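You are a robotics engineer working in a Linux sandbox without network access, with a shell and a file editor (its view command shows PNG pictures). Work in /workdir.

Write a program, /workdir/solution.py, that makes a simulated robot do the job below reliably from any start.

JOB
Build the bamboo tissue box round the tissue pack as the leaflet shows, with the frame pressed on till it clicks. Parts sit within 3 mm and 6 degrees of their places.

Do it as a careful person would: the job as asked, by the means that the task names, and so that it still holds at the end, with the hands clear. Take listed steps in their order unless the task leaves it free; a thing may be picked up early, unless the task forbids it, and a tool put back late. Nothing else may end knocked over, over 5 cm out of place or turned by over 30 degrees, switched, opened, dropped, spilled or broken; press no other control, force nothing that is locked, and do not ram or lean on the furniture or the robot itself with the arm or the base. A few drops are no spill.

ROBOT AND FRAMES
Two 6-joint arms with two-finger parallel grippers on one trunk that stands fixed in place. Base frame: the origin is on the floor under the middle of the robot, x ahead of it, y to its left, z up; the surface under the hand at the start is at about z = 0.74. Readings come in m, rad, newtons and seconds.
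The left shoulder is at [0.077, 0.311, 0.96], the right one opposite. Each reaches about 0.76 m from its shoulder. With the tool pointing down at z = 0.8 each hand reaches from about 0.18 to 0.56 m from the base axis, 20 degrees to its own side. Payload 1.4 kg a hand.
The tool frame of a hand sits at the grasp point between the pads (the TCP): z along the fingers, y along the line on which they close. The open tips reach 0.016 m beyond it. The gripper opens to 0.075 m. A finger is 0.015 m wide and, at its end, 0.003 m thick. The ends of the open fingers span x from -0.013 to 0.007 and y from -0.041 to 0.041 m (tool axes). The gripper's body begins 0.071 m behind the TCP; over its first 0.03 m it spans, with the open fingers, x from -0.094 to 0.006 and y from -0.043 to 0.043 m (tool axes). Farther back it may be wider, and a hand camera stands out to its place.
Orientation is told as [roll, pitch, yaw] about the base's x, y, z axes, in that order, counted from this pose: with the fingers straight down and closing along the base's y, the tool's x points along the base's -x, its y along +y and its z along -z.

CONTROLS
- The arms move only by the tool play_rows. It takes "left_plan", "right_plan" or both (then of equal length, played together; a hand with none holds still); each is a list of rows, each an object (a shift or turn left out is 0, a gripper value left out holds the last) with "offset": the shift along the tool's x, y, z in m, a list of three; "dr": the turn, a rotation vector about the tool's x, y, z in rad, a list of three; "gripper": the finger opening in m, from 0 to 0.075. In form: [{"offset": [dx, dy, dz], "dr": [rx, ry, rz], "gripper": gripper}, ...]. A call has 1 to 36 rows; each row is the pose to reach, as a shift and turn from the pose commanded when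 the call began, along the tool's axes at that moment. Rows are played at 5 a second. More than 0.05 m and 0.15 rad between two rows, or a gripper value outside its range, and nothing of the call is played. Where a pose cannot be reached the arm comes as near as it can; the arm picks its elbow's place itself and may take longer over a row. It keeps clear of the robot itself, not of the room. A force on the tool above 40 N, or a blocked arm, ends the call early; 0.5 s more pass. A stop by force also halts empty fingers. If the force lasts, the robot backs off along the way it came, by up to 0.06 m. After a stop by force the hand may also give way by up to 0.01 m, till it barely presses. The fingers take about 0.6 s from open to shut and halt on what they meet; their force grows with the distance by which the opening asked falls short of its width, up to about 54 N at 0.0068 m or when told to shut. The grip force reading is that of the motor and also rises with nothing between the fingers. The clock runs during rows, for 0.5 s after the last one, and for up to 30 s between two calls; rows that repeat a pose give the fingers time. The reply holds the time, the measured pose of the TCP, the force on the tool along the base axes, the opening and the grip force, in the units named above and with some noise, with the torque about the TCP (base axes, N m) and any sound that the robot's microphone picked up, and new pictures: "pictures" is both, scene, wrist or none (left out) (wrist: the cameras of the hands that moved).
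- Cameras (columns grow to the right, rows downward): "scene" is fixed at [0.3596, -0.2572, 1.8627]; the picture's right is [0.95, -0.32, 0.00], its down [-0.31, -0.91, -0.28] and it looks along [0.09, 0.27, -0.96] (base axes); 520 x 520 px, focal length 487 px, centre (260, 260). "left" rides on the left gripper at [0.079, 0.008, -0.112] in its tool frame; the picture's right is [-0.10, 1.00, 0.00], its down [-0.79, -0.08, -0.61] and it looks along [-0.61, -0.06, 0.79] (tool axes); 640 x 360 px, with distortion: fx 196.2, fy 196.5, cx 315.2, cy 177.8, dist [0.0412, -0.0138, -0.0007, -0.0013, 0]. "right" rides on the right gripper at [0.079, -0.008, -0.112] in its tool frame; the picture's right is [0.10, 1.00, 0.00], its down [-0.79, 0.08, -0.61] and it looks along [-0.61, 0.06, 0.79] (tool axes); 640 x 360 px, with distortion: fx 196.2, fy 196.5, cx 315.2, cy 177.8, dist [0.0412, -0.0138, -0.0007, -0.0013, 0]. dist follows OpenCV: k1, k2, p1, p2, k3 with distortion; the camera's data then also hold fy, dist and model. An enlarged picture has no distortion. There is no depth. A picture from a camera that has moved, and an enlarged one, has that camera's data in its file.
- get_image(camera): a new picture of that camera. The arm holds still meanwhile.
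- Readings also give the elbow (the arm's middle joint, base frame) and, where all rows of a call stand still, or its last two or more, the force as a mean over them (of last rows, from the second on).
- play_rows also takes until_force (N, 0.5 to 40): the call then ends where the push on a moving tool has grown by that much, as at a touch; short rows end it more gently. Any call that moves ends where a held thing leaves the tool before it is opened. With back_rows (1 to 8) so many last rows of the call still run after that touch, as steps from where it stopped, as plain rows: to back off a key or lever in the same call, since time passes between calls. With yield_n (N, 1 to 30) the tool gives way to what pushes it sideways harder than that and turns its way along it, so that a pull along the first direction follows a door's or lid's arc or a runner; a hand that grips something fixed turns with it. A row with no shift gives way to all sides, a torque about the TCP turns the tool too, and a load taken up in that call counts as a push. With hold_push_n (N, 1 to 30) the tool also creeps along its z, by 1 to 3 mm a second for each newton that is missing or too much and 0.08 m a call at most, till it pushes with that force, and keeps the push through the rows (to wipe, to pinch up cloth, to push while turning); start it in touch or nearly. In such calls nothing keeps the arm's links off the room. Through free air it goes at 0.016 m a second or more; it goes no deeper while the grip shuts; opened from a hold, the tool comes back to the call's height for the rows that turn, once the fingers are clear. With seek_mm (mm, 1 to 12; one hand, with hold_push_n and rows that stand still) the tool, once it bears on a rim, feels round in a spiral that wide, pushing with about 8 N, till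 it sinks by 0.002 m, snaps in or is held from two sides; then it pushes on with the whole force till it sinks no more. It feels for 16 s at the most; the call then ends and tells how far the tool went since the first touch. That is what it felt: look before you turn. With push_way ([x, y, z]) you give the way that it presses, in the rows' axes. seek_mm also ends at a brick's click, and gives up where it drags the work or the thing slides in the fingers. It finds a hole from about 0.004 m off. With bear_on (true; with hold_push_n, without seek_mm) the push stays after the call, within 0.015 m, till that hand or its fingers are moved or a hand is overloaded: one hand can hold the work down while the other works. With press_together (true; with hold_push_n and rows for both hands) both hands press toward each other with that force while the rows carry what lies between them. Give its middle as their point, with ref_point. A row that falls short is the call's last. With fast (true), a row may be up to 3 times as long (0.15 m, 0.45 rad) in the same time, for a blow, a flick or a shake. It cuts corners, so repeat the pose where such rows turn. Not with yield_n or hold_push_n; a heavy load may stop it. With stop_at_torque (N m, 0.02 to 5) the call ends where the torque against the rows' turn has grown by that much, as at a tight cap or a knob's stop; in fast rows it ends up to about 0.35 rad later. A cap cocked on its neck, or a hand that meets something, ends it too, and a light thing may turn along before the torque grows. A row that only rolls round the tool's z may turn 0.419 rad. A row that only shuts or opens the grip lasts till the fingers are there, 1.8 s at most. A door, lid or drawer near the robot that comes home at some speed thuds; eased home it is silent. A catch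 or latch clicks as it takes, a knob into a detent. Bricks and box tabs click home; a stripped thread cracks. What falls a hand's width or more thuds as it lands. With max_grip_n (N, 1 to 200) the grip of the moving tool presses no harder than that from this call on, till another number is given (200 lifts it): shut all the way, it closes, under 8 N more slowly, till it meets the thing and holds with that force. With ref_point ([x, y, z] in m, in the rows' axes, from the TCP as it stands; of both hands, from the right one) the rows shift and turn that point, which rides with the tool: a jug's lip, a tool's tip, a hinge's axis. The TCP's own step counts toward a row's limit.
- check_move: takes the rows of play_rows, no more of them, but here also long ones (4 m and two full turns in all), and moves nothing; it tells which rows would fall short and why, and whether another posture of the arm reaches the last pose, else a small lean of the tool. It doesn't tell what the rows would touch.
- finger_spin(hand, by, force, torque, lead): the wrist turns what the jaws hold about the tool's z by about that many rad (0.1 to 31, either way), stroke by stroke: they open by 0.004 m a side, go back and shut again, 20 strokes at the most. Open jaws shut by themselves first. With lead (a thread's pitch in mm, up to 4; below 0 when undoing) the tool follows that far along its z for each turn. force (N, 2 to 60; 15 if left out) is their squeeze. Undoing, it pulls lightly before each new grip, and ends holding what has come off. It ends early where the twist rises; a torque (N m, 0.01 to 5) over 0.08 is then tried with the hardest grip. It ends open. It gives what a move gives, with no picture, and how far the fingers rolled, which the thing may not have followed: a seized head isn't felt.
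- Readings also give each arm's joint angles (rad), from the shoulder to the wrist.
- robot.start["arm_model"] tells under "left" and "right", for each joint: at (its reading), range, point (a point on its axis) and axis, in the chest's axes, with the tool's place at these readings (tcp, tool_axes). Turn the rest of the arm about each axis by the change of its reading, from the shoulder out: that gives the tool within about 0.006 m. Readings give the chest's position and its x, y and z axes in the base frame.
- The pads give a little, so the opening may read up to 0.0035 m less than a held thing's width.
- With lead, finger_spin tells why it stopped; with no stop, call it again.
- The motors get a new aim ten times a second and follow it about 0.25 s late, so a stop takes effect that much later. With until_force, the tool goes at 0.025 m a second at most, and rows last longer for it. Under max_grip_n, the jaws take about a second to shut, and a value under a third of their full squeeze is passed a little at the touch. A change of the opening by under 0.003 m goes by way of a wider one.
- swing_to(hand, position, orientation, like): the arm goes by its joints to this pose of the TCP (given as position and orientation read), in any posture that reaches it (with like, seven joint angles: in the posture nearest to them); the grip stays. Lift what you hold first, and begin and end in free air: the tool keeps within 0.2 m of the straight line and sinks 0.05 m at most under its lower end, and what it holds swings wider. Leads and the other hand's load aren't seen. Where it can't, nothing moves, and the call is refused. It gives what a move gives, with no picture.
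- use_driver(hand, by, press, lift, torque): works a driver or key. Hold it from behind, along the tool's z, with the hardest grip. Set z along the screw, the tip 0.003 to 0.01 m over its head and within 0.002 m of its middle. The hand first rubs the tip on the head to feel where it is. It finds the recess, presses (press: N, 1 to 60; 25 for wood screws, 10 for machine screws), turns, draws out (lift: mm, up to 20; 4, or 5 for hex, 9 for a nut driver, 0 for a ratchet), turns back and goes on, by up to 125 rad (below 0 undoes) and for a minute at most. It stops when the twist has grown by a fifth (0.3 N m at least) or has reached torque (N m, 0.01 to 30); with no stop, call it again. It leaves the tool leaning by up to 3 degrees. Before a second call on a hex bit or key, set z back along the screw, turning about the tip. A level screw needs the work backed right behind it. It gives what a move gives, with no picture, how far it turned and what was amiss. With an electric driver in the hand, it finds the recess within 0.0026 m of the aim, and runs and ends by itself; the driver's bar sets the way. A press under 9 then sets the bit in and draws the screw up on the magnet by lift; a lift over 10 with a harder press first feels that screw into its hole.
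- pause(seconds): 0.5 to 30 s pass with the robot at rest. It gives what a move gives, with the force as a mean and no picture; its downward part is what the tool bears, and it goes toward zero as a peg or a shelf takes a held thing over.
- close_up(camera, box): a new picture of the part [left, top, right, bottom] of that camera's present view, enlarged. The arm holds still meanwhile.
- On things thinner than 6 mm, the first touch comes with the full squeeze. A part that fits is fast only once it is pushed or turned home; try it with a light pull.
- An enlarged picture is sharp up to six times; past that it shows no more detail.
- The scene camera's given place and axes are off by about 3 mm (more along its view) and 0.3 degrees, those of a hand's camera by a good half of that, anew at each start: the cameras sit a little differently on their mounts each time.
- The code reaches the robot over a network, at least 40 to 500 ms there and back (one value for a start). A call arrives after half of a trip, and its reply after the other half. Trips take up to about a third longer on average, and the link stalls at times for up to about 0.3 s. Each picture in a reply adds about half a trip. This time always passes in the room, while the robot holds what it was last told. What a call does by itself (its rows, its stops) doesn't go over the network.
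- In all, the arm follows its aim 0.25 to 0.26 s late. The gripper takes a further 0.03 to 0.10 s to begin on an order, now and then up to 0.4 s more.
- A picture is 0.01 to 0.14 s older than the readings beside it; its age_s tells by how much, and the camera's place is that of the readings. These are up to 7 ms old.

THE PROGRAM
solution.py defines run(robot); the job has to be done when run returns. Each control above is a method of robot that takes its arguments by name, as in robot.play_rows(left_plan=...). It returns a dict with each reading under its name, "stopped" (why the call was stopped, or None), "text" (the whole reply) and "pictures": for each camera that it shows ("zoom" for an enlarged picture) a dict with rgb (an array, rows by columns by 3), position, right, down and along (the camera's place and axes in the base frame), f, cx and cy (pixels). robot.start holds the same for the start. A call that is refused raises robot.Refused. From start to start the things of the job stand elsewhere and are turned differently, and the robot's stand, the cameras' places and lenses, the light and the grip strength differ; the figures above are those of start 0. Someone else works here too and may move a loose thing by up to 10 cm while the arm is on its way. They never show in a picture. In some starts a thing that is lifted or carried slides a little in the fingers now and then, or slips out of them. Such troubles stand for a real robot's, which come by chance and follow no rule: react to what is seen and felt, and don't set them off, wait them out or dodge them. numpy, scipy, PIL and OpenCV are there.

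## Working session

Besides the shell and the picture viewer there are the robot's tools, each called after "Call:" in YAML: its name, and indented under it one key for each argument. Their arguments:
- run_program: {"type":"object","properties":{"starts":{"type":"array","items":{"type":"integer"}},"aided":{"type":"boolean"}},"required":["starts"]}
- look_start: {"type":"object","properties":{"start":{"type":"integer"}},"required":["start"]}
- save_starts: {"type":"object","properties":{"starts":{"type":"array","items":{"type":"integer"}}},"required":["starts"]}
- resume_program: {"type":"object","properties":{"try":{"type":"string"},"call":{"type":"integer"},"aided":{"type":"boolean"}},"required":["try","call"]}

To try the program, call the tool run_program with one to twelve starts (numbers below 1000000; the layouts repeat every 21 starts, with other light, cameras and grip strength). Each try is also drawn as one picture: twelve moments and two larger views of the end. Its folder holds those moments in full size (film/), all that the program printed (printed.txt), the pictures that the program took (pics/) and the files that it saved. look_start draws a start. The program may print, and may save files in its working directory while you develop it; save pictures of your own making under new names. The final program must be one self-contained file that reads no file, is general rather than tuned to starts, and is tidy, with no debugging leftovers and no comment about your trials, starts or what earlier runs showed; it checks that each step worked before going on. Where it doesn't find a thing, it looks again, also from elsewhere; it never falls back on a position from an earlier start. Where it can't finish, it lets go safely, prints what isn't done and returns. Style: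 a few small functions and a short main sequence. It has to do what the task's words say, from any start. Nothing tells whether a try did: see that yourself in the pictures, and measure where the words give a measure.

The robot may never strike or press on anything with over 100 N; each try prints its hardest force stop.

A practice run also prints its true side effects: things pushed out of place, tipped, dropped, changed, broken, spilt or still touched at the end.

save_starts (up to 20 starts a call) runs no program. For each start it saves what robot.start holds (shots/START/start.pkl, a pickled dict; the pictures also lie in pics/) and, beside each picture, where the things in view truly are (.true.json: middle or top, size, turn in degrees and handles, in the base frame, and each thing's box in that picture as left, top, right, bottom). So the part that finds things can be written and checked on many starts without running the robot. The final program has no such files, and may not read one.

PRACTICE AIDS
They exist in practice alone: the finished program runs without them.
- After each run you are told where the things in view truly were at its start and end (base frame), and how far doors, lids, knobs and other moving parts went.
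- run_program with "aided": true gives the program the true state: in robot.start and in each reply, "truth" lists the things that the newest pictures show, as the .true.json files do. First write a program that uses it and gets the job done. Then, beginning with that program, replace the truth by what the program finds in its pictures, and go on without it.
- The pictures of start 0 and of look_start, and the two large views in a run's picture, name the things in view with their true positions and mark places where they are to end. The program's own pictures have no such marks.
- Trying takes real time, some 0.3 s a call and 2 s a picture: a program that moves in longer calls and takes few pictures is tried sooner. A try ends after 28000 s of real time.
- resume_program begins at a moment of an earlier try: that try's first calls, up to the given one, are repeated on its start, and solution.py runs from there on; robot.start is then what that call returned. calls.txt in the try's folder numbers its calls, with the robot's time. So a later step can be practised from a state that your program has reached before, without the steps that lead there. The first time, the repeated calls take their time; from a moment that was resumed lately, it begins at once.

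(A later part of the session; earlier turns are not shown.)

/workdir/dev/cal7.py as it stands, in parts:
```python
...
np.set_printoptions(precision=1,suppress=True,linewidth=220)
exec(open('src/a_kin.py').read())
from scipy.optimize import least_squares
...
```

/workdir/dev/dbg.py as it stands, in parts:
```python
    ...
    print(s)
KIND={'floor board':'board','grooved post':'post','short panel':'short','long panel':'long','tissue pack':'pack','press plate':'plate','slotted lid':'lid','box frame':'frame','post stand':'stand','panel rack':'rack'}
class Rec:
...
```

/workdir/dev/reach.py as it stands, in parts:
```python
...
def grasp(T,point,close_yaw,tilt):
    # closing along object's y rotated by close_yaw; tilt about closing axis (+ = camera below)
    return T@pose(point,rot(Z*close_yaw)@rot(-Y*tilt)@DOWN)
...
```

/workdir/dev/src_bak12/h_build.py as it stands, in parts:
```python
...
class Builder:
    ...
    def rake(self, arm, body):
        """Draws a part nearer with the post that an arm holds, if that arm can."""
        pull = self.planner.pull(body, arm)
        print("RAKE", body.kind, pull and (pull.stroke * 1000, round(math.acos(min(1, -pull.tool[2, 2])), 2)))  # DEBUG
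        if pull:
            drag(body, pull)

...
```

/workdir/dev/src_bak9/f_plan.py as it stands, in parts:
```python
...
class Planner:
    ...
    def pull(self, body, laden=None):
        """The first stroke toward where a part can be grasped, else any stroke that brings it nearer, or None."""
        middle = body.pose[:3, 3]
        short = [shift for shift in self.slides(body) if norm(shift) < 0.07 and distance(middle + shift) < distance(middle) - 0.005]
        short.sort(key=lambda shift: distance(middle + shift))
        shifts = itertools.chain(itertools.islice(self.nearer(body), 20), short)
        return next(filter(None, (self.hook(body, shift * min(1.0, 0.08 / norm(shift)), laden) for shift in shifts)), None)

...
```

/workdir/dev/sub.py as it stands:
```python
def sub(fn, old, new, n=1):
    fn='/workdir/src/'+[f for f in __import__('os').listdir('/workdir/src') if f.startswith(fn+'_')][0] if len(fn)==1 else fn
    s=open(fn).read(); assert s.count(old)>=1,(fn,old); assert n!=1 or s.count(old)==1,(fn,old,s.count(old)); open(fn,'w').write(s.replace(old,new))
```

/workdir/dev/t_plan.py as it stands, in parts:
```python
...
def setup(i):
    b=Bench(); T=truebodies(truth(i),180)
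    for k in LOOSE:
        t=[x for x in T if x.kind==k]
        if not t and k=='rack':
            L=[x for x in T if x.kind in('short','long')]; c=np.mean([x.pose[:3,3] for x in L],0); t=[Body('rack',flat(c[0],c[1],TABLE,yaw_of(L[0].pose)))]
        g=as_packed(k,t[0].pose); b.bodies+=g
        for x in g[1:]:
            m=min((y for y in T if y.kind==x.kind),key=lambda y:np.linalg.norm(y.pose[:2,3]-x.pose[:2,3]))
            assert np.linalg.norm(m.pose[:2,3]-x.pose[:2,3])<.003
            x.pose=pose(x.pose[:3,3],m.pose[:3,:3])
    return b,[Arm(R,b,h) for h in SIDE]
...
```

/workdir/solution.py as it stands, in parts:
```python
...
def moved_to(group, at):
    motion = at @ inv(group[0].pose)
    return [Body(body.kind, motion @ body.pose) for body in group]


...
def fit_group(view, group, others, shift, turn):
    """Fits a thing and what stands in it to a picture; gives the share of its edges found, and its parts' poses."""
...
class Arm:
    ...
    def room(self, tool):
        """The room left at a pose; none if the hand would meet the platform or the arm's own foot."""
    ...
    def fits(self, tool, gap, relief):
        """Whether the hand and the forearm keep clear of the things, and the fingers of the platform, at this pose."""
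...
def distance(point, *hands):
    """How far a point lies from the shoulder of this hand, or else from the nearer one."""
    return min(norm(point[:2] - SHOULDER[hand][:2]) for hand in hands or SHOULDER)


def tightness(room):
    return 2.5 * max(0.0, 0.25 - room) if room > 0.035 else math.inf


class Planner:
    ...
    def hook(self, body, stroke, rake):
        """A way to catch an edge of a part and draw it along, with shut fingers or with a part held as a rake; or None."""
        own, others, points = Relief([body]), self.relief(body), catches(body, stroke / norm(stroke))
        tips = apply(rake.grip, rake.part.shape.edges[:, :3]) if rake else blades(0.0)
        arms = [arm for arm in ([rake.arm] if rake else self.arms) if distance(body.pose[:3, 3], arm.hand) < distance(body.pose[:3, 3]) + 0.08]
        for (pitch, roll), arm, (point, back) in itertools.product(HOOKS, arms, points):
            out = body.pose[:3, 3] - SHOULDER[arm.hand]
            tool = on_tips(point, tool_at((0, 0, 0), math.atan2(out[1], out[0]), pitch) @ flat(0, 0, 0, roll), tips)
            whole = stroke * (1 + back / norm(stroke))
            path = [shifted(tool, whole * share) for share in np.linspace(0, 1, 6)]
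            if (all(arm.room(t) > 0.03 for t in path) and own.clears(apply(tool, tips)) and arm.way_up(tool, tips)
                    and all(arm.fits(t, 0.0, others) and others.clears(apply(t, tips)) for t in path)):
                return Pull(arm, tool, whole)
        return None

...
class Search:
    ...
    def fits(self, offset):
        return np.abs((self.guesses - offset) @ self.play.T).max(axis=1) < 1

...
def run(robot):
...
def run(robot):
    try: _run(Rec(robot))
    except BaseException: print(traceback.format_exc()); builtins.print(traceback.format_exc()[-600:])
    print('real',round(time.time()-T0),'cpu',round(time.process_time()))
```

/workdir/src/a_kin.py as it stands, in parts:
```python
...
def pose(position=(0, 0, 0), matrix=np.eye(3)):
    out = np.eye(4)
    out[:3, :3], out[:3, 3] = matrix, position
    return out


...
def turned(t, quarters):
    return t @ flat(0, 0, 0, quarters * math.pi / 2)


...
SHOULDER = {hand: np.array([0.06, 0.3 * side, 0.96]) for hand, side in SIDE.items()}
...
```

```bash
cd /workdir && sed -i 's/"short"/"short panel"/g; s/"long"/"long panel"/g' src/*.py && sed -i "s/:'short'/:'short panel'/; s/:'long'/:'long panel'/" dev/lib.py dev/dbg.py && sed -i "s/'short','long'/'short panel','long panel'/" dev/t_plan.py && cat final.sh && ./final.sh && wc solution.py && awk 'length>140' solution.py | cut -c1-170 && head -30 solution.py && cat src/c_vision.py
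```

```text
#!/bin/bash
# tidy build
cd /workdir; cat src/[a-z]_*.py | grep -v '# DEBUG$' > solution.py; python3 -m py_compile solution.py && python3 dev/lint.py solution.py
2128 lines; longest 145 ; prints 3
  2128  13160 107008 solution.py
            trials += [fit_group(view, moved_to(group, turned(at, k) @ pose(X * skip)), others, 0.006, 0.08) for k in quarters for skip in skips]
        moves = [take._replace(place=at, cost=take.cost + tightness(take.arm.room(at @ take.grasp.tool))) for take in takes for at in places]
        arms = [arm for arm in ([rake.arm] if rake else self.arms) if distance(body.pose[:3, 3], arm.hand) < distance(body.pose[:3, 3]) + 0.08]
        self.aim = max(self.guesses, key=lambda guess: self.weights @ self.fits(guess) - norm(guess[:2]) * 1000) - np.mean(self.strays, axis=0)
import contextlib
import functools
import itertools
import math
from collections import namedtuple

import cv2
import numpy as np
from numpy.linalg import inv, norm
from scipy.spatial import ConvexHull, KDTree
from scipy.spatial.transform import Rotation

# ---------------------------------------------------------------- poses

X, Y, Z = np.eye(3)
DOWN = np.diag([-1.0, 1.0, -1.0])


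def rot(vector):
    return cv2.Rodrigues(np.asarray(vector, float))[0]


def rotvec(matrix):
    return Rotation.from_matrix(matrix[:3, :3]).as_rotvec()


def pose(position=(0, 0, 0), matrix=np.eye(3)):
    out = np.eye(4)
    out[:3, :3], out[:3, 3] = matrix, position
    return out


# ---------------------------------------------------------------- pictures


def ramp(value, low, high):
    return np.clip((value - low) / (high - low), 0, 1)


def sample(image, pixels):
    grid = np.ascontiguousarray(pixels.reshape(-1, pixels.shape[-2], 2), np.float32)
    out = cv2.remap(image, grid, None, cv2.INTER_LINEAR, borderMode=cv2.BORDER_REPLICATE)
    return out.reshape(pixels.shape[:-1] + image.shape[2:])


def shades(colours, pixels):
    """Samples of a picture's colours; white in the shade may look green or grey, and beyond the bare table anything may lie."""
    out = sample(colours, pixels)
    out[..., WHITE] += 0.35 * (out[..., GREEN] + out[..., GREY])
    return np.concatenate([out, np.maximum(out[..., GREEN, None], 0.6)], axis=-1)


def on_table(origin, rays, extent):
    """Whether each ray meets the table within this extent about the middle of the work."""
    ground = origin + rays * (TABLE - origin[2]) / np.minimum(rays[:, 2:], -1e-6)
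    return (np.abs(ground[:, :2] - (0.47, 0)) < extent).all(axis=1)


class View:
    """A picture with its camera, and how much each pixel looks like table, wood, white or gripper."""

    def __init__(self, picture, camera=None):
        self.rgb, self.f, self.centre = picture["rgb"], picture["f"], np.array([picture["cx"], picture["cy"]]) - 0.5
        self.camera = camera_pose(picture) if camera is None else camera
        self.size = np.array(self.rgb.shape[1::-1])
        self.smooth = cv2.GaussianBlur(self.rgb.astype(np.float32), (0, 0), 0.7)
        self.tint = np.log((self.smooth + 3) / (self.table_colour() + 3)).astype(np.float32)
        red, green, blue = self.tint.transpose(2, 0, 1)
        wood = ramp(red - blue, 0.14, 0.3) * ramp(self.smooth[..., 2], 250, 220)
        table = ramp(green - (red + blue) / 2, -0.13, -0.07) * (1 - wood)
        white = (1 - wood) * ramp(blue, 0.1, 0.35) * (1 - table * ramp(blue, 0.6, 0.4))
        self.colours = np.dstack([table * (1 - white), wood, white, (1 - wood) * (1 - table) * (1 - white)]).astype(np.float32)

    def table_colour(self):
        """The middle colour of what is green on the table, however warm or cold the camera's cast."""
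        pixels = 4 * np.indices(self.size // 4).reshape(2, -1).T
        colours = self.smooth[pixels[:, 1], pixels[:, 0]]
        red, green, blue = np.log(colours + 1).T
        bare = (2 * green - red - blue > 0.22) & (np.abs(red - blue) < 0.45) & (colours[:, 1] > 30)
        bare &= on_table(self.camera[:3, 3], self.rays(pixels), (0.5, 0.7))
        return np.median(colours[bare], axis=0) if bare.mean() > 0.02 else np.array([95.0, 116.0, 96.0])

    def project(self, points):
        local = (points - self.camera[:3, 3]) @ self.camera[:3, :3]
        return self.centre + self.f * local[..., :2] / np.maximum(local[..., 2:], 1e-3)

    def rays(self, pixels):
        return np.c_[(pixels - self.centre) / self.f, np.ones(len(pixels))] @ self.camera[:3, :3].T

    def slopes(self, points):
        """Pixels moved per metre moved, for each point."""
        local = (points - self.camera[:3, 3]) @ self.camera[:3, :3]
        axes = self.camera[:3, :3].T
        return self.f * (axes[:2] - local[:, :2, None] / local[:, 2:, None] * axes[2]) / local[:, 2:, None]

    def inside(self, pixels, border=3):
        return ((pixels > border) & (pixels < self.size - 1 - border)).all(axis=-1)


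def camera_pose(picture):
    axes = np.c_[picture["right"], picture["down"], picture["along"]]
    return pose(picture["position"], Rotation.from_matrix(axes).as_matrix())


def cast(origin, rays, bodies):
    """How far along each ray the first body lies, and that body's colour."""
    nearest, colour = np.full(len(rays), np.inf), np.where(on_table(origin, rays, (0.28, 0.55)), GREEN, BEYOND)
    for body in bodies:
        start, ways = apply(inv(body.pose), origin), rays @ body.pose[:3, :3]
        for planes in body.shape.solids:
            speed = ways @ planes[:, :3].T + 1e-12
            reach = -(planes[:, :3] @ start + planes[:, 3] + 0.0001) / speed
            enter = np.where(speed < 0, reach, -np.inf).max(axis=1)
            hit = (enter < np.where(speed > 0, reach, np.inf).min(axis=1)) & (enter > 0) & (enter < nearest)
            nearest[hit], colour[hit] = enter[hit], body.shape.colour
    return nearest, colour


class Outline:
    """The points on the bodies' edges that a camera should see, with the colour due on either side."""

    def __init__(self, view, bodies):
        eye = view.camera[:3, 3]
        rows = []
        for index, body in enumerate(bodies):
            edges = body.shape.edges
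            towards = apply(inv(body.pose), eye) - edges[:, :3]
            towards /= norm(towards, axis=1)[:, None]
            one, other = (towards * edges[:, 6:9]).sum(axis=1), (towards * edges[:, 9:12]).sum(axis=1)
            edges = edges[np.where(edges[:, 13] > 0, one * other < 0, np.maximum(one, other) > 0.02)]
            rows.append(np.c_[apply(body.pose, edges[:, :3]), edges[:, 3:6] @ body.pose[:3, :3].T, edges[:, 12],
                              np.full(len(edges), index)])
        rows = np.vstack(rows)
        rows = rows[((rows[:, :3] - eye) @ view.camera[:3, 2] > 0.03) & view.inside(view.project(rows[:, :3]))]
        sight = rows[:, :3] - eye
        rows = rows[cast(eye, sight, bodies)[0] > 1 - 0.002 / norm(sight, axis=1)]
        pixels = view.project(rows[:, :3])
        along = np.einsum("nij,nj->ni", view.slopes(rows[:, :3]), rows[:, 3:6]) * rows[:, 6:7]
        spacing = norm(along, axis=1) + 1e-9
        along /= spacing[:, None]
        normals = along[:, ::-1] * (-1, 1)
        sides = np.stack([cast(eye, view.rays(pixels + s * normals), bodies)[1] for s in (-2.5, 2.5)], axis=1)
        own = np.array([body.shape.colour for body in bodies])[rows[:, 7].astype(int)]
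        bare = np.isin(sides, (GREEN, BEYOND)).sum(axis=1)
        keep = np.where(own == GREY, bare == 1, (sides != GREY).all(axis=1) & (bare < 2))
        self.points, self.owner, self.sides = rows[keep, :3], rows[keep, 7].astype(int), sides[keep]
        self.along, self.normals = along[keep], normals[keep]
        faint = (self.sides[:, 0] == self.sides[:, 1]) | (self.sides == BEYOND).any(axis=1)
        self.weights = np.minimum(spacing[keep] / 6, 1) * np.where(faint, 0.6, 1)


def edge_candidates(view, outline, pixels, reach):
    """Offsets of the picture's edges across each outline point, and how well each of them fits it."""
    steps = np.arange(-reach - 3, reach + 4)
    lines = pixels[:, None] + steps[:, None] * outline.normals[:, None]
    profile = sum(sample(view.smooth, lines + shift * outline.along[:, None]) for shift in (-1.5, 0, 1.5)) / 3
    change = norm(profile[:, 2:] - profile[:, :-2], axis=2)
    before, peak, after = change[:, 1:-3], change[:, 2:-2], change[:, 3:-1]
    offsets = steps[3:-3] + np.clip((after - before) / (2 * (2 * peak - before - after) + 1e-6), -0.5, 0.5)
    strength = ramp(peak / (profile[:, 3:-3].sum(axis=2) / 3 + 20), 0.035, 0.14) * (peak >= before) * (peak > after)
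    colours, rows = shades(view.colours, lines), np.arange(len(pixels))
    low, high = colours[rows, :, outline.sides[:, 0]], colours[rows, :, outline.sides[:, 1]]
    match = np.maximum(low[:, :-6], low[:, 1:-5]) * np.maximum(high[:, 6:], high[:, 5:-1])
    return offsets, strength * (0.08 + 0.92 * match) * view.inside(pixels)[:, None]


class Freedom:
    """A way in which some bodies may lie off their assumed place: a spread of shifts and turns about a frame."""

    def __init__(self, bodies, frame, spread):
        spread = np.asarray(spread, float)
        self.bodies, self.frame = bodies, frame
        self.spread = spread if spread.ndim == 2 else np.diag(spread)[:, spread > 0]

    def motion(self, amount):
        twist = self.spread @ amount
        return self.frame @ pose(twist[:3], rot(twist[3:])) @ inv(self.frame)

    def rates(self, points):
        axes = self.frame[:3, :3]
        turns = np.cross((axes @ self.spread[3:]).T, (points - self.frame[:3, 3])[:, None])
        return axes @ self.spread[:3] + turns.transpose(0, 2, 1)


class Fit:
    """Moves bodies within their freedoms till their edges lie on those of the picture."""

    def __init__(self, view, bodies, freedoms, focus=()):
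        self.view, self.bodies, self.freedoms = view, bodies, freedoms
        self.cuts = np.cumsum([0] + [f.spread.shape[1] for f in freedoms])
        self.amount, self.score = np.zeros(self.cuts[-1]), 0.0
        self.information = np.eye(len(self.amount))
        self.look_from(self.amount)
        if len(self.outline.points) > 8:
            trials = [self.refine(start, scales) for start, scales in self.starts()]
            best = max(trials, key=lambda trial: trial[1])[0]
            for freedom, first, last in zip(freedoms, self.cuts, self.cuts[1:]):
                if len(freedom.bodies) == 1 and freedom.bodies[0] in focus:
                    trials += [self.refine(start, (2, 1.5, 1)) for start in self.leaps(best, slice(first, last))]
                    best = max(trials, key=lambda trial: trial[1])[0]
            self.look_from(best)
            if len(self.outline.points) > 8:
                self.amount, self.score = self.refine(best, (1.5, 1, 0.8, 0.7, 0.7))

    def motions(self, amount=None):
        amount = self.amount if amount is None else amount
        return [f.motion(amount[a:b]) for f, a, b in zip(self.freedoms, self.cuts, self.cuts[1:])]

    def moved(self, amount):
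        """The whole motion of each body; freedoms that are listed later act first."""
        out = [np.eye(4) for _ in self.bodies]
        for freedom, motion in zip(self.freedoms, self.motions(amount)):
            out = [t @ motion if body in freedom.bodies else t for t, body in zip(out, self.bodies)]
        return np.array(out)

    def pose_of(self, body):
        return self.moved(self.amount)[self.bodies.index(body)] @ body.pose

    def look_from(self, amount):
        moved = self.moved(amount)
        line = self.outline = Outline(self.view, [Body(b.kind, t @ b.pose, shape=b.shape) for t, b in zip(moved, self.bodies)])
        back = inv(moved)[line.owner]
        self.rest = np.einsum("nij,nj->ni", back[:, :3, :3], line.points) + back[:, :3, 3]
        rates = [f.rates(self.rest) * np.array([b in f.bodies for b in self.bodies])[line.owner, None, None]
                 for f in self.freedoms]
        self.rates = self.view.slopes(line.points) @ np.concatenate(rates, axis=2)
        self.found = np.zeros(len(line.points))

    def pixels(self, amount):
        moved = self.moved(amount)[self.outline.owner]
        return self.view.project(np.einsum("nij,nj->ni", moved[:, :3, :3], self.rest) + moved[:, :3, 3])

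    def starts(self):
        """Guesses to refine: the assumed place and, if that is vague, the places where the colours agree best."""
        line = self.outline
        vague = np.percentile(norm(np.einsum("ni,nik->nk", line.normals, self.rates), axis=1), 75)
        out = [(self.amount, (3, 2, 1.5, 1))]
        border = np.flatnonzero(line.sides[:, 0] != line.sides[:, 1])
        if vague < 2 or len(border) < 10:
            return out
        border = border[::max(1, len(border) // 200)]
        random, pixels = np.random.default_rng(0), self.pixels(self.amount)[border]
        guesses, step = np.zeros((1, len(self.amount))), 1.3 * (np.abs(self.rates[border]).max(axis=(0, 1)) > vague / 4)
        for blur in (vague / 3, vague / 6, vague / 12):
            colours = cv2.GaussianBlur(self.view.colours, (0, 0), max(1.0, blur))
            guesses = guesses[random.integers(len(guesses), size=1500)] + step * random.normal(size=(1500, len(self.amount)))
            moved = pixels + np.einsum("nik,gk->gni", self.rates[border], guesses)
            apart = max(2.0, blur) * line.normals[border]
            change = shades(colours, moved + apart) - shades(colours, moved - apart)
            rows = np.arange(len(border))
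            agree = (change[:, rows, line.sides[border, 1]] - change[:, rows, line.sides[border, 0]]) @ line.weights[border]
            order = np.argsort(0.3 * (guesses ** 2).sum(axis=1) - agree)
            guesses, step = guesses[order[:25]], step / 3.5
        return out + [(guess, (4, 3, 2, 1.5, 1)) for guess in guesses[[0, 4, 12]]]

    def leaps(self, amount, own, reach=45):
        """Guesses at one freedom that put the most points on edges, even on edges too far off to pull them."""
        line, random = self.outline, np.random.default_rng(0)
        rates = np.einsum("ni,nik->nk", line.normals, self.rates[..., own])
        points, vague = np.flatnonzero(rates.any(axis=1)), np.abs(rates).max(axis=0) > 2
        fits = np.minimum(2 * edge_candidates(self.view, line, self.pixels(amount), reach)[1], 1)
        fits = cv2.dilate(fits, np.ones((1, 3))) + cv2.dilate(fits, np.ones((1, 5)))
        guesses = np.tile(amount, (6000, 1))
        guesses[:, own] = np.where(vague, 1.5 * random.normal(size=(6000, len(vague))), amount[own])
        steps = np.clip(((guesses - amount)[:, own] @ rates[points].T).round().astype(int), -reach, reach)
        order = np.argsort((guesses ** 2).sum(axis=1) - fits[points, steps + reach] @ line.weights[points])
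        return guesses[order[[0, 1, 3, 8]]] if vague.any() else []

    def refine(self, amount, scales):
        line = self.outline
        rates = np.einsum("ni,nik->nk", line.normals, self.rates)
        for scale in scales:
            offsets, fits = edge_candidates(self.view, line, self.pixels(amount), int(2.5 * scale) + 1)
            start = amount
            for _ in range(4):
                near = fits * np.exp(-0.5 * ((offsets - (rates @ (amount - start))[:, None]) / scale) ** 2)
                total = near.sum(axis=1)
                weights = line.weights * total / (total + 0.15) / max(scale, 1) ** 2
                wanted = (near * offsets).sum(axis=1) / (total + 1e-9)
                self.information = (rates.T * weights) @ rates + np.eye(len(amount))
                amount = start + np.linalg.solve(self.information, rates.T @ (weights * wanted) - start)
        self.found = np.minimum(2 * (fits * np.exp(-0.5 * ((offsets - (rates @ (amount - start))[:, None]) / 1.2) ** 2)).max(axis=1), 1)
        return amount, line.weights @ self.found - 0.5 * amount @ amount

    def support(self, *bodies, among=True):
        """The share of these bodies' edges in view that was found, or of some among them."""
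        weights = self.outline.weights * np.isin(self.outline.owner, [self.bodies.index(b) for b in bodies]) * among
        return weights @ self.found / (weights.sum() + 2)
```

```bash
cd /workdir && export OMP_NUM_THREADS=1 OPENBLAS_NUM_THREADS=1 && cat > /tmp/ed.py <<'E'
exec(open('dev/sub.py').read())
s=open('src/a_kin.py').read()
open('src/a_kin.py','w').write('''"""Builds the bamboo tissue box: floor board, pack, posts, press plate, panels, frame and lid, in the leaflet's order.

The parts are found by fitting their edges to the pictures, and each hand learns where it truly is from the same fits.
Every step is checked, and tried again after a new look round if it failed. The main sequence is run(), at the end.
"""

'''+s)
sub('d','''            trials += [fit_group(view, moved_to(group, turned(at, k) @ pose(X * skip)), others, 0.006, 0.08) for k in quarters for skip in skips]
''','''            guesses = [turned(at, k) @ pose(X * skip) for k in quarters for skip in skips]
            trials += [fit_group(view, moved_to(group, guess), others, 0.006, 0.08) for guess in guesses]
''')
sub('f','''tightness(take.arm.room(at @ take.grasp.tool))) for take in takes for at in places]''','''tightness(take.arm.room(at @ take.grasp.tool)))
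                 for take in takes for at in places]''')
sub('f','''        arms = [arm for arm in ([rake.arm] if rake else self.arms) if distance(body.pose[:3, 3], arm.hand) < distance(body.pose[:3, 3]) + 0.08]
''','''        middle = body.pose[:3, 3]
        arms = [arm for arm in ([rake.arm] if rake else self.arms) if distance(middle, arm.hand) < distance(middle) + 0.08]
''')
sub('f','''            out = body.pose[:3, 3] - SHOULDER[arm.hand]
            tool = on_tips''','''            out = middle - SHOULDER[arm.hand]
            tool = on_tips''')
sub('g','''        self.aim = max(self.guesses, key=lambda guess: self.weights @ self.fits(guess) - norm(guess[:2]) * 1000) - np.mean(self.strays, axis=0)
''','''        likeliest = max(self.guesses, key=lambda guess: self.weights @ self.fits(guess) - norm(guess[:2]) * 1000)
        self.aim = likeliest - np.mean(self.strays, axis=0)
''')
E
python3 /tmp/ed.py && ./final.sh && (python3 dev/mock.py 1 | cut -c1-400 & python3 dev/mock.py 4 | cut -c1-400; wait) && grep -nE "DEBUG|open\(|truth|pickle|mm\(" solution.py; grep -n "^#\|  # " solution.py | cut -c1-170; ls runs | sed 's/.*start//' | sort -n | uniq | awk '$1>=324' | tr '\n' ' '
```

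```text
2138 lines; longest 140 ; prints 3
## 4 robot 823s cpu 14s: plate-- | PULL left [-104.    0.    0.] 0.8 | plate (L0.84, 0.8) (L0.8, 0.4) | short panel (R0.3, 0.55)- | short panel (R0.49, 0.7)- | TOW rack right [-60.   0.] | long panel (R0.3, 0.55)- | TOW rack right [-60.   0.] | long panel (R0.16, 0.4)- | lid (L0.99, 0.7) (L0.99, 0.7) | TOW rack right [120.  -0.]
## 1 robot 873s cpu 27s: board (L0.91, 0.8) (L0.86, 0.8) | pack-- | RAKE with short panel 0.0 | RAKE right [-103.984    1.815    0.   ] 0.8 | pack-- | PULL right [-103.984    1.815    0.   ] 0.75 | plate (L1.29, 0.8) (L1.11, 0.8) | short panel (R0.0, 0.0)- | short panel (R0.0, 0.0)- | long panel (R0.0, 0.0)- | long panel (R0.0, 0.0)- | lid (L1.14, 0.8) (L1.14, 0.8)
19:# ---------------------------------------------------------------- poses
83:# ---------------------------------------------------------------- arm kinematics
143:# ---------------------------------------------------------------- shapes of the kit (drawn in mm)
367:# ---------------------------------------------------------------- pictures
625:# ---------------------------------------------------------------- what lies where on the table
875:# ---------------------------------------------------------------- parts that have fallen
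1001:# ---------------------------------------------------------------- an arm that learns where its hand truly is
1043:    # the model: offsets of the joints, a shift that the joints share, a lean of the shoulder, an offset of the tool
1100:    # free space
1131:    # moving
1239:    # looking
1337:# ---------------------------------------------------------------- planning grasps and moves
1344:# For each hold: quarter turns, offset across the part, width there, opening, height of the tips, slides along it, cost.
1611:# ---------------------------------------------------------------- handling one part
1616:# For each seat, in mm, four heights over its bottom: its rim, where a try pushes to, where the part has entered, and where
1617:# it may be let go; then the play along and across the part. With FREE play, nothing but the aim sets the part.
1861:# ---------------------------------------------------------------- the leaflet's steps
1863:# For each kind of part, in the leaflet's order: its places on the board, each with the poses that fill it.
324 331 335 336 337 338 339 343 344 357 358 378 
```

Call:
run_program:
  starts: [325,326,327,328,329,330,332,333,334,340,341,342]

```text
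start 325: the program ran to its end; ended at 885 s after 433 calls; force stops 0; side effects: none; picture: runs/041_start325/film.png
truly, at the start (base frame, m): floor board middle [0.36, 0.062, 0.751], turned -177.0 degrees; grooved post middle [0.37, 0.327, 0.794], turned -65.0 degrees; grooved post middle [0.393, 0.277, 0.794], turned 25.0 degrees; grooved post middle [0.416, 0.227, 0.794], turned 25.0 degrees; grooved post middle [0.439, 0.177, 0.794], turned 115.0 degrees; short panel middle [0.452, -0.095, 0.783], turned -90.0 degrees; short panel middle [0.494, -0.095, 0.783], turned -90.0 degrees; long panel middle [0.536, -0.095, 0.783], turned -90.0 degrees; long panel middle [0.578, -0.095, 0.783], turned -90.0 degrees; tissue pack middle [0.6, 0.29, 0.765], turned -84.0 degrees; press plate middle [0.643, 0.446, 0.745], turned 46.0 degrees; slotted lid middle [0.552, 0.065, 0.747], turned -105.0 degrees; box frame middle [0.486, -0.279, 0.746], turned 83.0 degrees; panel rack middle [0.515, -0.095, 0.75], turned -90.0 degrees; post stand middle [0.405, 0.252, 0.749], turned -65.0 degrees
truly, at the end (base frame, m): floor board middle [0.304, 0.005, 0.751], turned -135.0 degrees; grooved post middle [0.294, -0.075, 0.792], turned -136.0 degrees; grooved post middle [0.384, 0.016, 0.792], turned -45.0 degrees; grooved post middle [0.314, 0.085, 0.792], turned 46.0 degrees; grooved post middle [0.224, -0.006, 0.792], turned 134.0 degrees; short panel middle [0.259, -0.041, 0.793], turned 135.0 degrees; short panel middle [0.349, 0.051, 0.793], turned 135.0 degrees; long panel middle [0.34, -0.029, 0.793], turned 45.0 degrees; long panel middle [0.27, 0.039, 0.793], turned -135.0 degrees; tissue pack middle [0.304, 0.004, 0.781], turned 45.0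 degrees; press plate middle [0.305, 0.005, 0.811], turned -135.0 degrees; slotted lid middle [0.304, 0.005, 0.844], turned -135.0 degrees; box frame middle [0.304, 0.005, 0.837], turned 45.0 degrees

start 326: the program ran to its end; ended at 831 s after 483 calls; force stops 0; side effects: none; picture: runs/041_start326/film.png
truly, at the start (base frame, m): floor board middle [0.372, 0.042, 0.751], turned 107.0 degrees; grooved post middle [0.398, 0.44, 0.794], turned -95.0 degrees; grooved post middle [0.393, 0.385, 0.794], turned -5.0 degrees; grooved post middle [0.388, 0.33, 0.794], turned -5.0 degrees; grooved post middle [0.384, 0.275, 0.794], turned 85.0 degrees; short panel middle [0.501, -0.084, 0.783], turned -85.0 degrees; short panel middle [0.543, -0.08, 0.783], turned -85.0 degrees; long panel middle [0.584, -0.076, 0.783], turned -85.0 degrees; long panel middle [0.626, -0.073, 0.783], turned -85.0 degrees; tissue pack middle [0.527, 0.404, 0.765], turned -11.0 degrees; press plate middle [0.686, 0.436, 0.745], turned 125.0 degrees; slotted lid middle [0.557, 0.188, 0.747], turned -13.0 degrees; box frame middle [0.607, -0.268, 0.746], turned -162.0 degrees; post stand middle [0.391, 0.357, 0.749], turned -95.0 degrees
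truly, at the end (base frame, m): floor board middle [0.312, 0.001, 0.751], turned -135.0 degrees; grooved post middle [0.301, -0.079, 0.792], turned -135.0 degrees; grooved post middle [0.324, 0.081, 0.792], turned 45.0 degrees; grooved post middle [0.392, 0.011, 0.792], turned -45.0 degrees; grooved post middle [0.232, -0.009, 0.792], turned 135.0 degrees; short panel middle [0.267, -0.043, 0.793], turned -45.0 degrees; short panel middle [0.358, 0.046, 0.793], turned 135.0 degrees; long panel middle [0.347, -0.033, 0.793], turned -135.0 degrees; tissue pack middle [0.312, 0.002, 0.781], turned 45.0 degrees; press plate middle [0.312, 0.002, 0.811], turned -135.0 degrees; slotted lid middle [0.312, 0.001, 0.844], turned 45.0 degrees; box frame middle [0.312, 0.001, 0.837], turned -135.0 degrees

start 327: the program ran to its end; ended at 723 s after 441 calls; force stops 0; side effects: none; picture: runs/041_start327/film.png
truly, at the start (base frame, m): floor board middle [0.322, -0.024, 0.751], turned 163.0 degrees; grooved post middle [0.49, 0.313, 0.794], turned -75.0 degrees; grooved post middle [0.504, 0.26, 0.794], turned 15.0 degrees; grooved post middle [0.518, 0.206, 0.794], turned 15.0 degrees; grooved post middle [0.532, 0.153, 0.794], turned 105.0 degrees; short panel middle [0.488, -0.199, 0.783], turned -88.0 degrees; short panel middle [0.53, -0.197, 0.783], turned -88.0 degrees; long panel middle [0.572, -0.195, 0.783], turned -88.0 degrees; long panel middle [0.614, -0.194, 0.783], turned -88.0 degrees; tissue pack middle [0.665, 0.329, 0.765], turned 145.0 degrees; press plate middle [0.503, 0.452, 0.745], turned 81.0 degrees; slotted lid middle [0.621, 0.013, 0.747], turned -101.0 degrees; box frame middle [0.614, -0.364, 0.746], turned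 -84.0 degrees; post stand middle [0.511, 0.233, 0.749], turned -75.0 degrees; panel rack middle [0.551, -0.196, 0.75], turned -88.0 degrees
truly, at the end (base frame, m): floor board middle [0.308, 0.001, 0.751], turned -135.0 degrees; grooved post middle [0.298, -0.079, 0.792], turned -135.0 degrees; grooved post middle [0.318, 0.081, 0.792], turned 45.0 degrees; grooved post middle [0.228, -0.01, 0.792], turned 136.0 degrees; short panel middle [0.264, -0.044, 0.793], turned 136.0 degrees; short panel middle [0.353, 0.047, 0.793], turned 136.0 degrees; long panel middle [0.343, -0.033, 0.793], turned 46.0 degrees; long panel middle [0.273, 0.035, 0.793], turned 45.0 degrees; tissue pack middle [0.308, 0.001, 0.781], turned 46.0 degrees; press plate middle [0.307, 0.001, 0.811], turned 46.0 degrees; slotted lid middle [0.308, 0.0, 0.844], turned -135.0 degrees; box frame middle [0.308, 0.001, 0.837], turned -135.0 degrees

start 328: the program ran to its end; ended at 960 s after 537 calls; force stops 0; side effects: none; picture: runs/041_start328/film.png
truly, at the start (base frame, m): floor board middle [0.468, -0.092, 0.751], turned 14.0 degrees; grooved post middle [0.456, 0.193, 0.794], turned -58.0 degrees; grooved post middle [0.485, 0.146, 0.794], turned 32.0 degrees; grooved post middle [0.514, 0.099, 0.794], turned 32.0 degrees; grooved post middle [0.542, 0.052, 0.794], turned 122.0 degrees; short panel middle [0.435, -0.258, 0.783], turned -87.0 degrees; short panel middle [0.477, -0.255, 0.783], turned -87.0 degrees; long panel middle [0.519, -0.253, 0.783], turned -87.0 degrees; long panel middle [0.561, -0.251, 0.783], turned -87.0 degrees; tissue pack middle [0.383, 0.368, 0.765], turned 2.0 degrees; press plate middle [0.724, 0.08, 0.745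], turned -92.0 degrees; slotted lid middle [0.71, 0.363, 0.747], turned -59.0 degrees; box frame middle [0.57, -0.418, 0.746], turned -15.0 degrees; panel rack middle [0.498, -0.254, 0.75], turned -87.0 degrees; post stand middle [0.499, 0.123, 0.749], turned -58.0 degrees
truly, at the end (base frame, m): floor board middle [0.303, 0.001, 0.751], turned 45.0 degrees; grooved post middle [0.292, -0.079, 0.792], turned -136.0 degrees; grooved post middle [0.382, 0.012, 0.792], turned -45.0 degrees; grooved post middle [0.313, 0.081, 0.792], turned 46.0 degrees; grooved post middle [0.223, -0.009, 0.792], turned 135.0 degrees; short panel middle [0.257, -0.043, 0.793], turned 135.0 degrees; short panel middle [0.348, 0.046, 0.793], turned 135.0 degrees; long panel middle [0.337, -0.034, 0.793], turned 45.0 degrees; long panel middle [0.268, 0.036, 0.793], turned 45.0 degrees; tissue pack middle [0.302, 0.0, 0.781], turned 45.0 degrees; press plate middle [0.301, 0.001, 0.811], turned 45.0 degrees; slotted lid middle [0.302, 0.001, 0.844], turned 45.0 degrees; box frame middle [0.303, 0.001, 0.837], turned 45.0 degrees

start 329: the program ran to its end; ended at 960 s after 461 calls; force stops 0; side effects: none; picture: runs/041_start329/film.png
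truly, at the start (base frame, m): floor board middle [0.385, -0.03, 0.751], turned 101.0 degrees; grooved post middle [0.465, 0.427, 0.794], turned -90.0 degrees; grooved post middle [0.465, 0.372, 0.794], turned 0.0 degrees; grooved post middle [0.465, 0.317, 0.794], turned 0.0 degrees; grooved post middle [0.465, 0.262, 0.794], turned 90.0 degrees; short panel middle [0.537, -0.106, 0.783], turned -60.0 degrees; short panel middle [0.574, -0.085, 0.783], turned -60.0 degrees; long panel middle [0.61, -0.064, 0.783], turned -60.0 degrees; long panel middle [0.647, -0.043, 0.783], turned -60.0 degrees; tissue pack middle [0.422, 0.159, 0.765], turned 140.0 degrees; press plate middle [0.546, 0.309, 0.745], turned 88.0 degrees; slotted lid middle [0.649, 0.379, 0.747], turned -88.0 degrees; box frame middle [0.549, -0.305, 0.746], turned 20.0 degrees; post stand middle [0.465, 0.345, 0.749], turned -90.0 degrees; panel rack middle [0.592, -0.074, 0.75], turned -60.0 degrees
truly, at the end (base frame, m): floor board middle [0.307, -0.002, 0.751], turned 45.0 degrees; grooved post middle [0.317, 0.079, 0.792], turned 46.0 degrees; grooved post middle [0.296, -0.082, 0.792], turned -135.0 degrees; grooved post middle [0.387, 0.009, 0.792], turned -45.0 degrees; grooved post middle [0.227, -0.013, 0.792], turned 135.0 degrees; short panel middle [0.353, 0.044, 0.793], turned -45.0 degrees; short panel middle [0.262, -0.047, 0.793], turned -45.0 degrees; long panel middle [0.272, 0.032, 0.793], turned -135.0 degrees; tissue pack middle [0.307, 0.0, 0.781], turned 45.0 degrees; press plate middle [0.306, -0.001, 0.811], turned 45.0 degrees; slotted lid middle [0.306, -0.002, 0.844], turned -135.0 degrees; box frame middle [0.307, -0.002, 0.837], turned 45.0 degrees

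start 330: the program ran to its end; ended at 795 s after 503 calls; force stops 0; side effects: none; picture: runs/041_start330/film.png
truly, at the start (base frame, m): floor board middle [0.478, -0.103, 0.751], turned -151.0 degrees; grooved post middle [0.52, 0.195, 0.794], turned -78.0 degrees; grooved post middle [0.532, 0.141, 0.794], turned 12.0 degrees; grooved post middle [0.544, 0.087, 0.794], turned 12.0 degrees; grooved post middle [0.556, 0.034, 0.794], turned 102.0 degrees; short panel middle [0.394, -0.307, 0.783], turned -79.0 degrees; short panel middle [0.436, -0.298, 0.783], turned -79.0 degrees; long panel middle [0.477, -0.29, 0.783], turned -79.0 degrees; long panel middle [0.518, -0.282, 0.783], turned -79.0 degrees; tissue pack middle [0.678, -0.037, 0.765], turned 49.0 degrees; press plate middle [0.278, 0.019, 0.745], turned -54.0 degrees; slotted lid middle [0.752, 0.171, 0.747], turned -106.0 degrees; box frame middle [0.43, -0.457, 0.746], turned 177.0 degrees; panel rack middle [0.456, -0.294, 0.75], turned -79.0 degrees; post stand middle [0.538, 0.114, 0.749], turned -78.0 degrees
truly, at the end (base frame, m): floor board middle [0.297, -0.001, 0.751], turned -134.0 degrees; grooved post middle [0.288, -0.082, 0.792], turned -135.0 degrees; grooved post middle [0.377, 0.01, 0.792], turned -44.0 degrees; grooved post middle [0.307, 0.079, 0.792], turned 46.0 degrees; grooved post middle [0.218, -0.013, 0.792], turned 135.0 degrees; short panel middle [0.253, -0.047, 0.793], turned 136.0 degrees; short panel middle [0.343, 0.044, 0.793], turned 136.0 degrees; long panel middle [0.333, -0.036, 0.793], turned 46.0 degrees; long panel middle [0.262, 0.033, 0.793], turned 46.0 degrees; tissue pack middle [0.297, -0.002, 0.781], turned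 46.0 degrees; press plate middle [0.297, -0.001, 0.811], turned 46.0 degrees; slotted lid middle [0.298, -0.001, 0.844], turned -134.0 degrees; box frame middle [0.297, -0.001, 0.837], turned -134.0 degrees

start 332: the program ran to its end; ended at 803 s after 434 calls; force stops 0; side effects: none; picture: runs/041_start332/film.png
truly, at the start (base frame, m): floor board middle [0.619, -0.023, 0.751], turned 118.0 degrees; grooved post middle [0.457, 0.354, 0.794], turned -110.0 degrees; grooved post middle [0.439, 0.302, 0.794], turned -20.0 degrees; grooved post middle [0.42, 0.25, 0.794], turned -20.0 degrees; grooved post middle [0.402, 0.198, 0.794], turned 70.0 degrees; short panel middle [0.451, -0.218, 0.783], turned -94.0 degrees; short panel middle [0.492, -0.221, 0.783], turned -94.0 degrees; long panel middle [0.534, -0.224, 0.783], turned -94.0 degrees; long panel middle [0.576, -0.228, 0.783], turned -94.0 degrees; tissue pack middle [0.565, 0.184, 0.765], turned 135.0 degrees; press plate middle [0.678, 0.44, 0.745], turned -180.0 degrees; slotted lid middle [0.71, 0.16, 0.747], turned 93.0 degrees; box frame middle [0.477, -0.422, 0.746], turned 19.0 degrees; panel rack middle [0.513, -0.223, 0.75], turned -94.0 degrees; post stand middle [0.429, 0.276, 0.749], turned -110.0 degrees
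truly, at the end (base frame, m): floor board middle [0.298, -0.009, 0.751], turned -135.0 degrees; grooved post middle [0.218, -0.02, 0.792], turned 135.0 degrees; grooved post middle [0.308, 0.071, 0.792], turned 44.0 degrees; grooved post middle [0.378, 0.001, 0.792], turned -45.0 degrees; grooved post middle [0.287, -0.089, 0.792], turned -135.0 degrees; short panel middle [0.252, -0.055, 0.793], turned 135.0 degrees; short panel middle [0.343, 0.035, 0.793], turned 135.0 degrees; long panel middle [0.332, -0.045, 0.793], turned 45.0 degrees; long panel middle [0.263, 0.026, 0.793], turned -135.0 degrees; tissue pack middle [0.298, -0.009, 0.781], turned 45.0 degrees; press plate middle [0.298, -0.009, 0.811], turned 45.0 degrees; slotted lid middle [0.298, -0.009, 0.844], turned -135.0 degrees; box frame middle [0.298, -0.009, 0.837], turned 45.0 degrees

start 333: the program ran to its end; ended at 1304 s after 835 calls; force stops 0; side effects: none; picture: runs/041_start333/film.png
truly, at the start (base frame, m): floor board middle [0.46, 0.102, 0.751], turned 74.0 degrees; grooved post middle [0.496, 0.41, 0.794], turned -87.0 degrees; grooved post middle [0.499, 0.355, 0.794], turned 3.0 degrees; grooved post middle [0.502, 0.3, 0.794], turned 3.0 degrees; grooved post middle [0.506, 0.245, 0.794], turned 93.0 degrees; short panel middle [0.452, -0.095, 0.783], turned -90.0 degrees; short panel middle [0.494, -0.095, 0.783], turned -90.0 degrees; long panel middle [0.536, -0.095, 0.783], turned -90.0 degrees; long panel middle [0.578, -0.095, 0.783], turned -90.0 degrees; tissue pack middle [0.683, 0.307, 0.765], turned -19.0 degrees; press plate middle [0.609, 0.494, 0.745], turned 78.0 degrees; slotted lid middle [0.664, 0.147, 0.747], turned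 69.0 degrees; box frame middle [0.582, -0.296, 0.746], turned 143.0 degrees; post stand middle [0.501, 0.327, 0.749], turned -87.0 degrees; panel rack middle [0.515, -0.095, 0.75], turned -90.0 degrees
truly, at the end (base frame, m): floor board middle [0.303, 0.003, 0.751], turned 45.0 degrees; grooved post middle [0.291, -0.08, 0.793], turned -135.0 degrees; grooved post middle [0.419, 0.047, 0.755], turned -46.0 degrees; grooved post middle [0.327, 0.089, 0.796], turned 47.0 degrees; grooved post middle [0.221, -0.012, 0.794], turned 135.0 degrees; short panel middle [0.256, -0.046, 0.794], turned 136.0 degrees; short panel middle [0.387, 0.108, 0.742], turned 173.0 degrees; long panel middle [0.337, -0.032, 0.793], turned -134.0 degrees; long panel middle [0.269, 0.033, 0.796], turned -137.0 degrees; tissue pack middle [0.302, 0.003, 0.781], turned -135.0 degrees; press plate middle [0.302, 0.003, 0.811], turned 45.0 degrees; slotted lid middle [0.382, 0.2, 0.747], turned -1.0 degrees; box frame middle [0.323, 0.016, 0.839], turned -140.0 degrees
The frame has been pressed all round, but no click was heard.
Stopped, as the lid does not go in. Not done: fit the lid.

start 334: the program ran to its end; ended at 791 s after 490 calls; force stops 0; side effects: none; picture: runs/041_start334/film.png
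truly, at the start (base frame, m): floor board middle [0.613, 0.123, 0.751], turned 107.0 degrees; grooved post middle [0.472, 0.428, 0.794], turned -87.0 degrees; grooved post middle [0.475, 0.373, 0.794], turned 3.0 degrees; grooved post middle [0.478, 0.318, 0.794], turned 3.0 degrees; grooved post middle [0.482, 0.263, 0.794], turned 93.0 degrees; short panel middle [0.47, -0.078, 0.783], turned -93.0 degrees; short panel middle [0.512, -0.08, 0.783], turned -93.0 degrees; long panel middle [0.554, -0.083, 0.783], turned -93.0 degrees; long panel middle [0.596, -0.085, 0.783], turned -93.0 degrees; tissue pack middle [0.455, 0.154, 0.765], turned -134.0 degrees; press plate middle [0.342, 0.485, 0.745], turned -37.0 degrees; slotted lid middle [0.631, 0.405, 0.747], turned 112.0 degrees; box frame middle [0.44, -0.299, 0.746], turned 38.0 degrees; post stand middle [0.477, 0.345, 0.749], turned -87.0 degrees; panel rack middle [0.533, -0.082, 0.75], turned -93.0 degrees
truly, at the end (base frame, m): floor board middle [0.305, 0.003, 0.751], turned 45.0 degrees; grooved post middle [0.316, 0.083, 0.792], turned 45.0 degrees; grooved post middle [0.293, -0.077, 0.792], turned -135.0 degrees; grooved post middle [0.385, 0.013, 0.792], turned -45.0 degrees; grooved post middle [0.225, -0.007, 0.792], turned 135.0 degrees; short panel middle [0.35, 0.048, 0.793], turned -45.0 degrees; short panel middle [0.26, -0.042, 0.793], turned -45.0 degrees; long panel middle [0.271, 0.038, 0.793], turned -135.0 degrees; long panel middle [0.339, -0.031, 0.793], turned -135.0 degrees; tissue pack middle [0.304, 0.003, 0.781], turned 45.0 degrees; press plate middle [0.305, 0.004, 0.811], turned -135.0 degrees; slotted lid middle [0.305, 0.004, 0.844], turned 45.0 degrees; box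 frame middle [0.305, 0.003, 0.837], turned 44.0 degrees

start 340: the program ran to its end; ended at 898 s after 489 calls; force stops 0; side effects: none; picture: runs/041_start340/film.png
truly, at the start (base frame, m): floor board middle [0.432, 0.122, 0.751], turned -53.0 degrees; grooved post middle [0.524, 0.434, 0.794], turned -84.0 degrees; grooved post middle [0.53, 0.38, 0.794], turned 6.0 degrees; grooved post middle [0.536, 0.325, 0.794], turned 6.0 degrees; grooved post middle [0.542, 0.27, 0.794], turned 96.0 degrees; short panel middle [0.558, -0.085, 0.783], turned -115.0 degrees; short panel middle [0.596, -0.103, 0.783], turned -115.0 degrees; long panel middle [0.634, -0.121, 0.783], turned -115.0 degrees; long panel middle [0.672, -0.139, 0.783], turned -115.0 degrees; tissue pack middle [0.394, 0.316, 0.765], turned -4.0 degrees; press plate middle [0.71, 0.482, 0.745], turned 139.0 degrees; slotted lid middle [0.631, 0.074, 0.747], turned -107.0 degrees; box frame middle [0.504, -0.316, 0.746], turned -98.0 degrees; post stand middle [0.533, 0.352, 0.749], turned -84.0 degrees
truly, at the end (base frame, m): floor board middle [0.304, 0.0, 0.751], turned 45.0 degrees; grooved post middle [0.293, -0.08, 0.792], turned -135.0 degrees; grooved post middle [0.384, 0.011, 0.792], turned -45.0 degrees; grooved post middle [0.224, -0.011, 0.792], turned 136.0 degrees; grooved post middle [0.314, 0.08, 0.792], turned 45.0 degrees; short panel middle [0.259, -0.045, 0.793], turned -45.0 degrees; short panel middle [0.349, 0.046, 0.793], turned -45.0 degrees; long panel middle [0.339, -0.034, 0.793], turned -135.0 degrees; long panel middle [0.269, 0.035, 0.793], turned -135.0 degrees; tissue pack middle [0.304, -0.001, 0.781], turned 45.0 degrees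; press plate middle [0.304, 0.0, 0.811], turned -135.0 degrees; slotted lid middle [0.303, 0.0, 0.844], turned -135.0 degrees; box frame middle [0.304, 0.0, 0.837], turned -135.0 degrees

start 341: the program ran to its end; ended at 836 s after 496 calls; force stops 0; side effects: none; picture: runs/041_start341/film.png
truly, at the start (base frame, m): floor board middle [0.478, 0.133, 0.751], turned -118.0 degrees; grooved post middle [0.356, 0.436, 0.794], turned -65.0 degrees; grooved post middle [0.379, 0.386, 0.794], turned 25.0 degrees; grooved post middle [0.403, 0.336, 0.794], turned 25.0 degrees; grooved post middle [0.426, 0.286, 0.794], turned 115.0 degrees; short panel middle [0.515, -0.116, 0.783], turned -81.0 degrees; short panel middle [0.556, -0.11, 0.783], turned -81.0 degrees; long panel middle [0.598, -0.103, 0.783], turned -81.0 degrees; long panel middle [0.639, -0.097, 0.783], turned -81.0 degrees; tissue pack middle [0.634, 0.312, 0.765], turned -115.0 degrees; press plate middle [0.527, 0.406, 0.745], turned -102.0 degrees; slotted lid middle [0.664, 0.164, 0.747], turned 84.0 degrees; box frame middle [0.546, -0.289, 0.746], turned 7.0 degrees; post stand middle [0.391, 0.361, 0.749], turned -65.0 degrees; panel rack middle [0.577, -0.106, 0.75], turned -81.0 degrees
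truly, at the end (base frame, m): floor board middle [0.303, -0.003, 0.751], turned -135.0 degrees; grooved post middle [0.292, -0.083, 0.792], turned -135.0 degrees; grooved post middle [0.383, 0.008, 0.792], turned -45.0 degrees; grooved post middle [0.313, 0.077, 0.792], turned 44.0 degrees; grooved post middle [0.223, -0.013, 0.792], turned 135.0 degrees; short panel middle [0.258, -0.047, 0.793], turned -45.0 degrees; short panel middle [0.349, 0.042, 0.793], turned 136.0 degrees; long panel middle [0.337, -0.037, 0.793], turned 45.0 degrees; long panel middle [0.268, 0.033, 0.793], turned 45.0 degrees; tissue pack middle [0.304, -0.002, 0.781], turned -135.0 degrees; press plate middle [0.302, -0.003, 0.811], turned -135.0 degrees; slotted lid middle [0.302, -0.003, 0.844], turned 45.0 degrees; box frame middle [0.303, -0.003, 0.837], turned 45.0 degrees

start 342: the program ran to its end; ended at 795 s after 408 calls; force stops 0; side effects: none; picture: runs/041_start342/film.png
truly, at the start (base frame, m): floor board middle [0.368, -0.034, 0.751], turned -152.0 degrees; grooved post middle [0.444, 0.27, 0.794], turned -103.0 degrees; grooved post middle [0.431, 0.217, 0.794], turned -13.0 degrees; grooved post middle [0.419, 0.163, 0.794], turned -13.0 degrees; grooved post middle [0.406, 0.11, 0.794], turned 77.0 degrees; short panel middle [0.412, -0.275, 0.783], turned -76.0 degrees; short panel middle [0.453, -0.265, 0.783], turned -76.0 degrees; long panel middle [0.493, -0.255, 0.783], turned -76.0 degrees; long panel middle [0.534, -0.245, 0.783], turned -76.0 degrees; tissue pack middle [0.645, 0.097, 0.765], turned 43.0 degrees; press plate middle [0.604, 0.245, 0.745], turned -12.0 degrees; slotted lid middle [0.623, -0.041, 0.747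], turned -22.0 degrees; box frame middle [0.423, -0.499, 0.746], turned -74.0 degrees; panel rack middle [0.473, -0.26, 0.75], turned -76.0 degrees; post stand middle [0.425, 0.19, 0.749], turned -103.0 degrees
truly, at the end (base frame, m): floor board middle [0.308, 0.001, 0.751], turned -135.0 degrees; grooved post middle [0.228, -0.01, 0.792], turned 135.0 degrees; grooved post middle [0.318, 0.081, 0.792], turned 46.0 degrees; grooved post middle [0.388, 0.012, 0.792], turned -45.0 degrees; grooved post middle [0.298, -0.079, 0.792], turned -135.0 degrees; short panel middle [0.264, -0.045, 0.793], turned 136.0 degrees; short panel middle [0.353, 0.046, 0.793], turned 136.0 degrees; long panel middle [0.342, -0.034, 0.793], turned 46.0 degrees; long panel middle [0.273, 0.035, 0.793], turned 45.0 degrees; tissue pack middle [0.308, 0.0, 0.781], turned 45.0 degrees; press plate middle [0.308, 0.001, 0.811], turned 45.0 degrees; slotted lid middle [0.308, 0.0, 0.844], turned 46.0 degrees; box frame middle [0.308, 0.001, 0.837], turned 46.0 degrees
```

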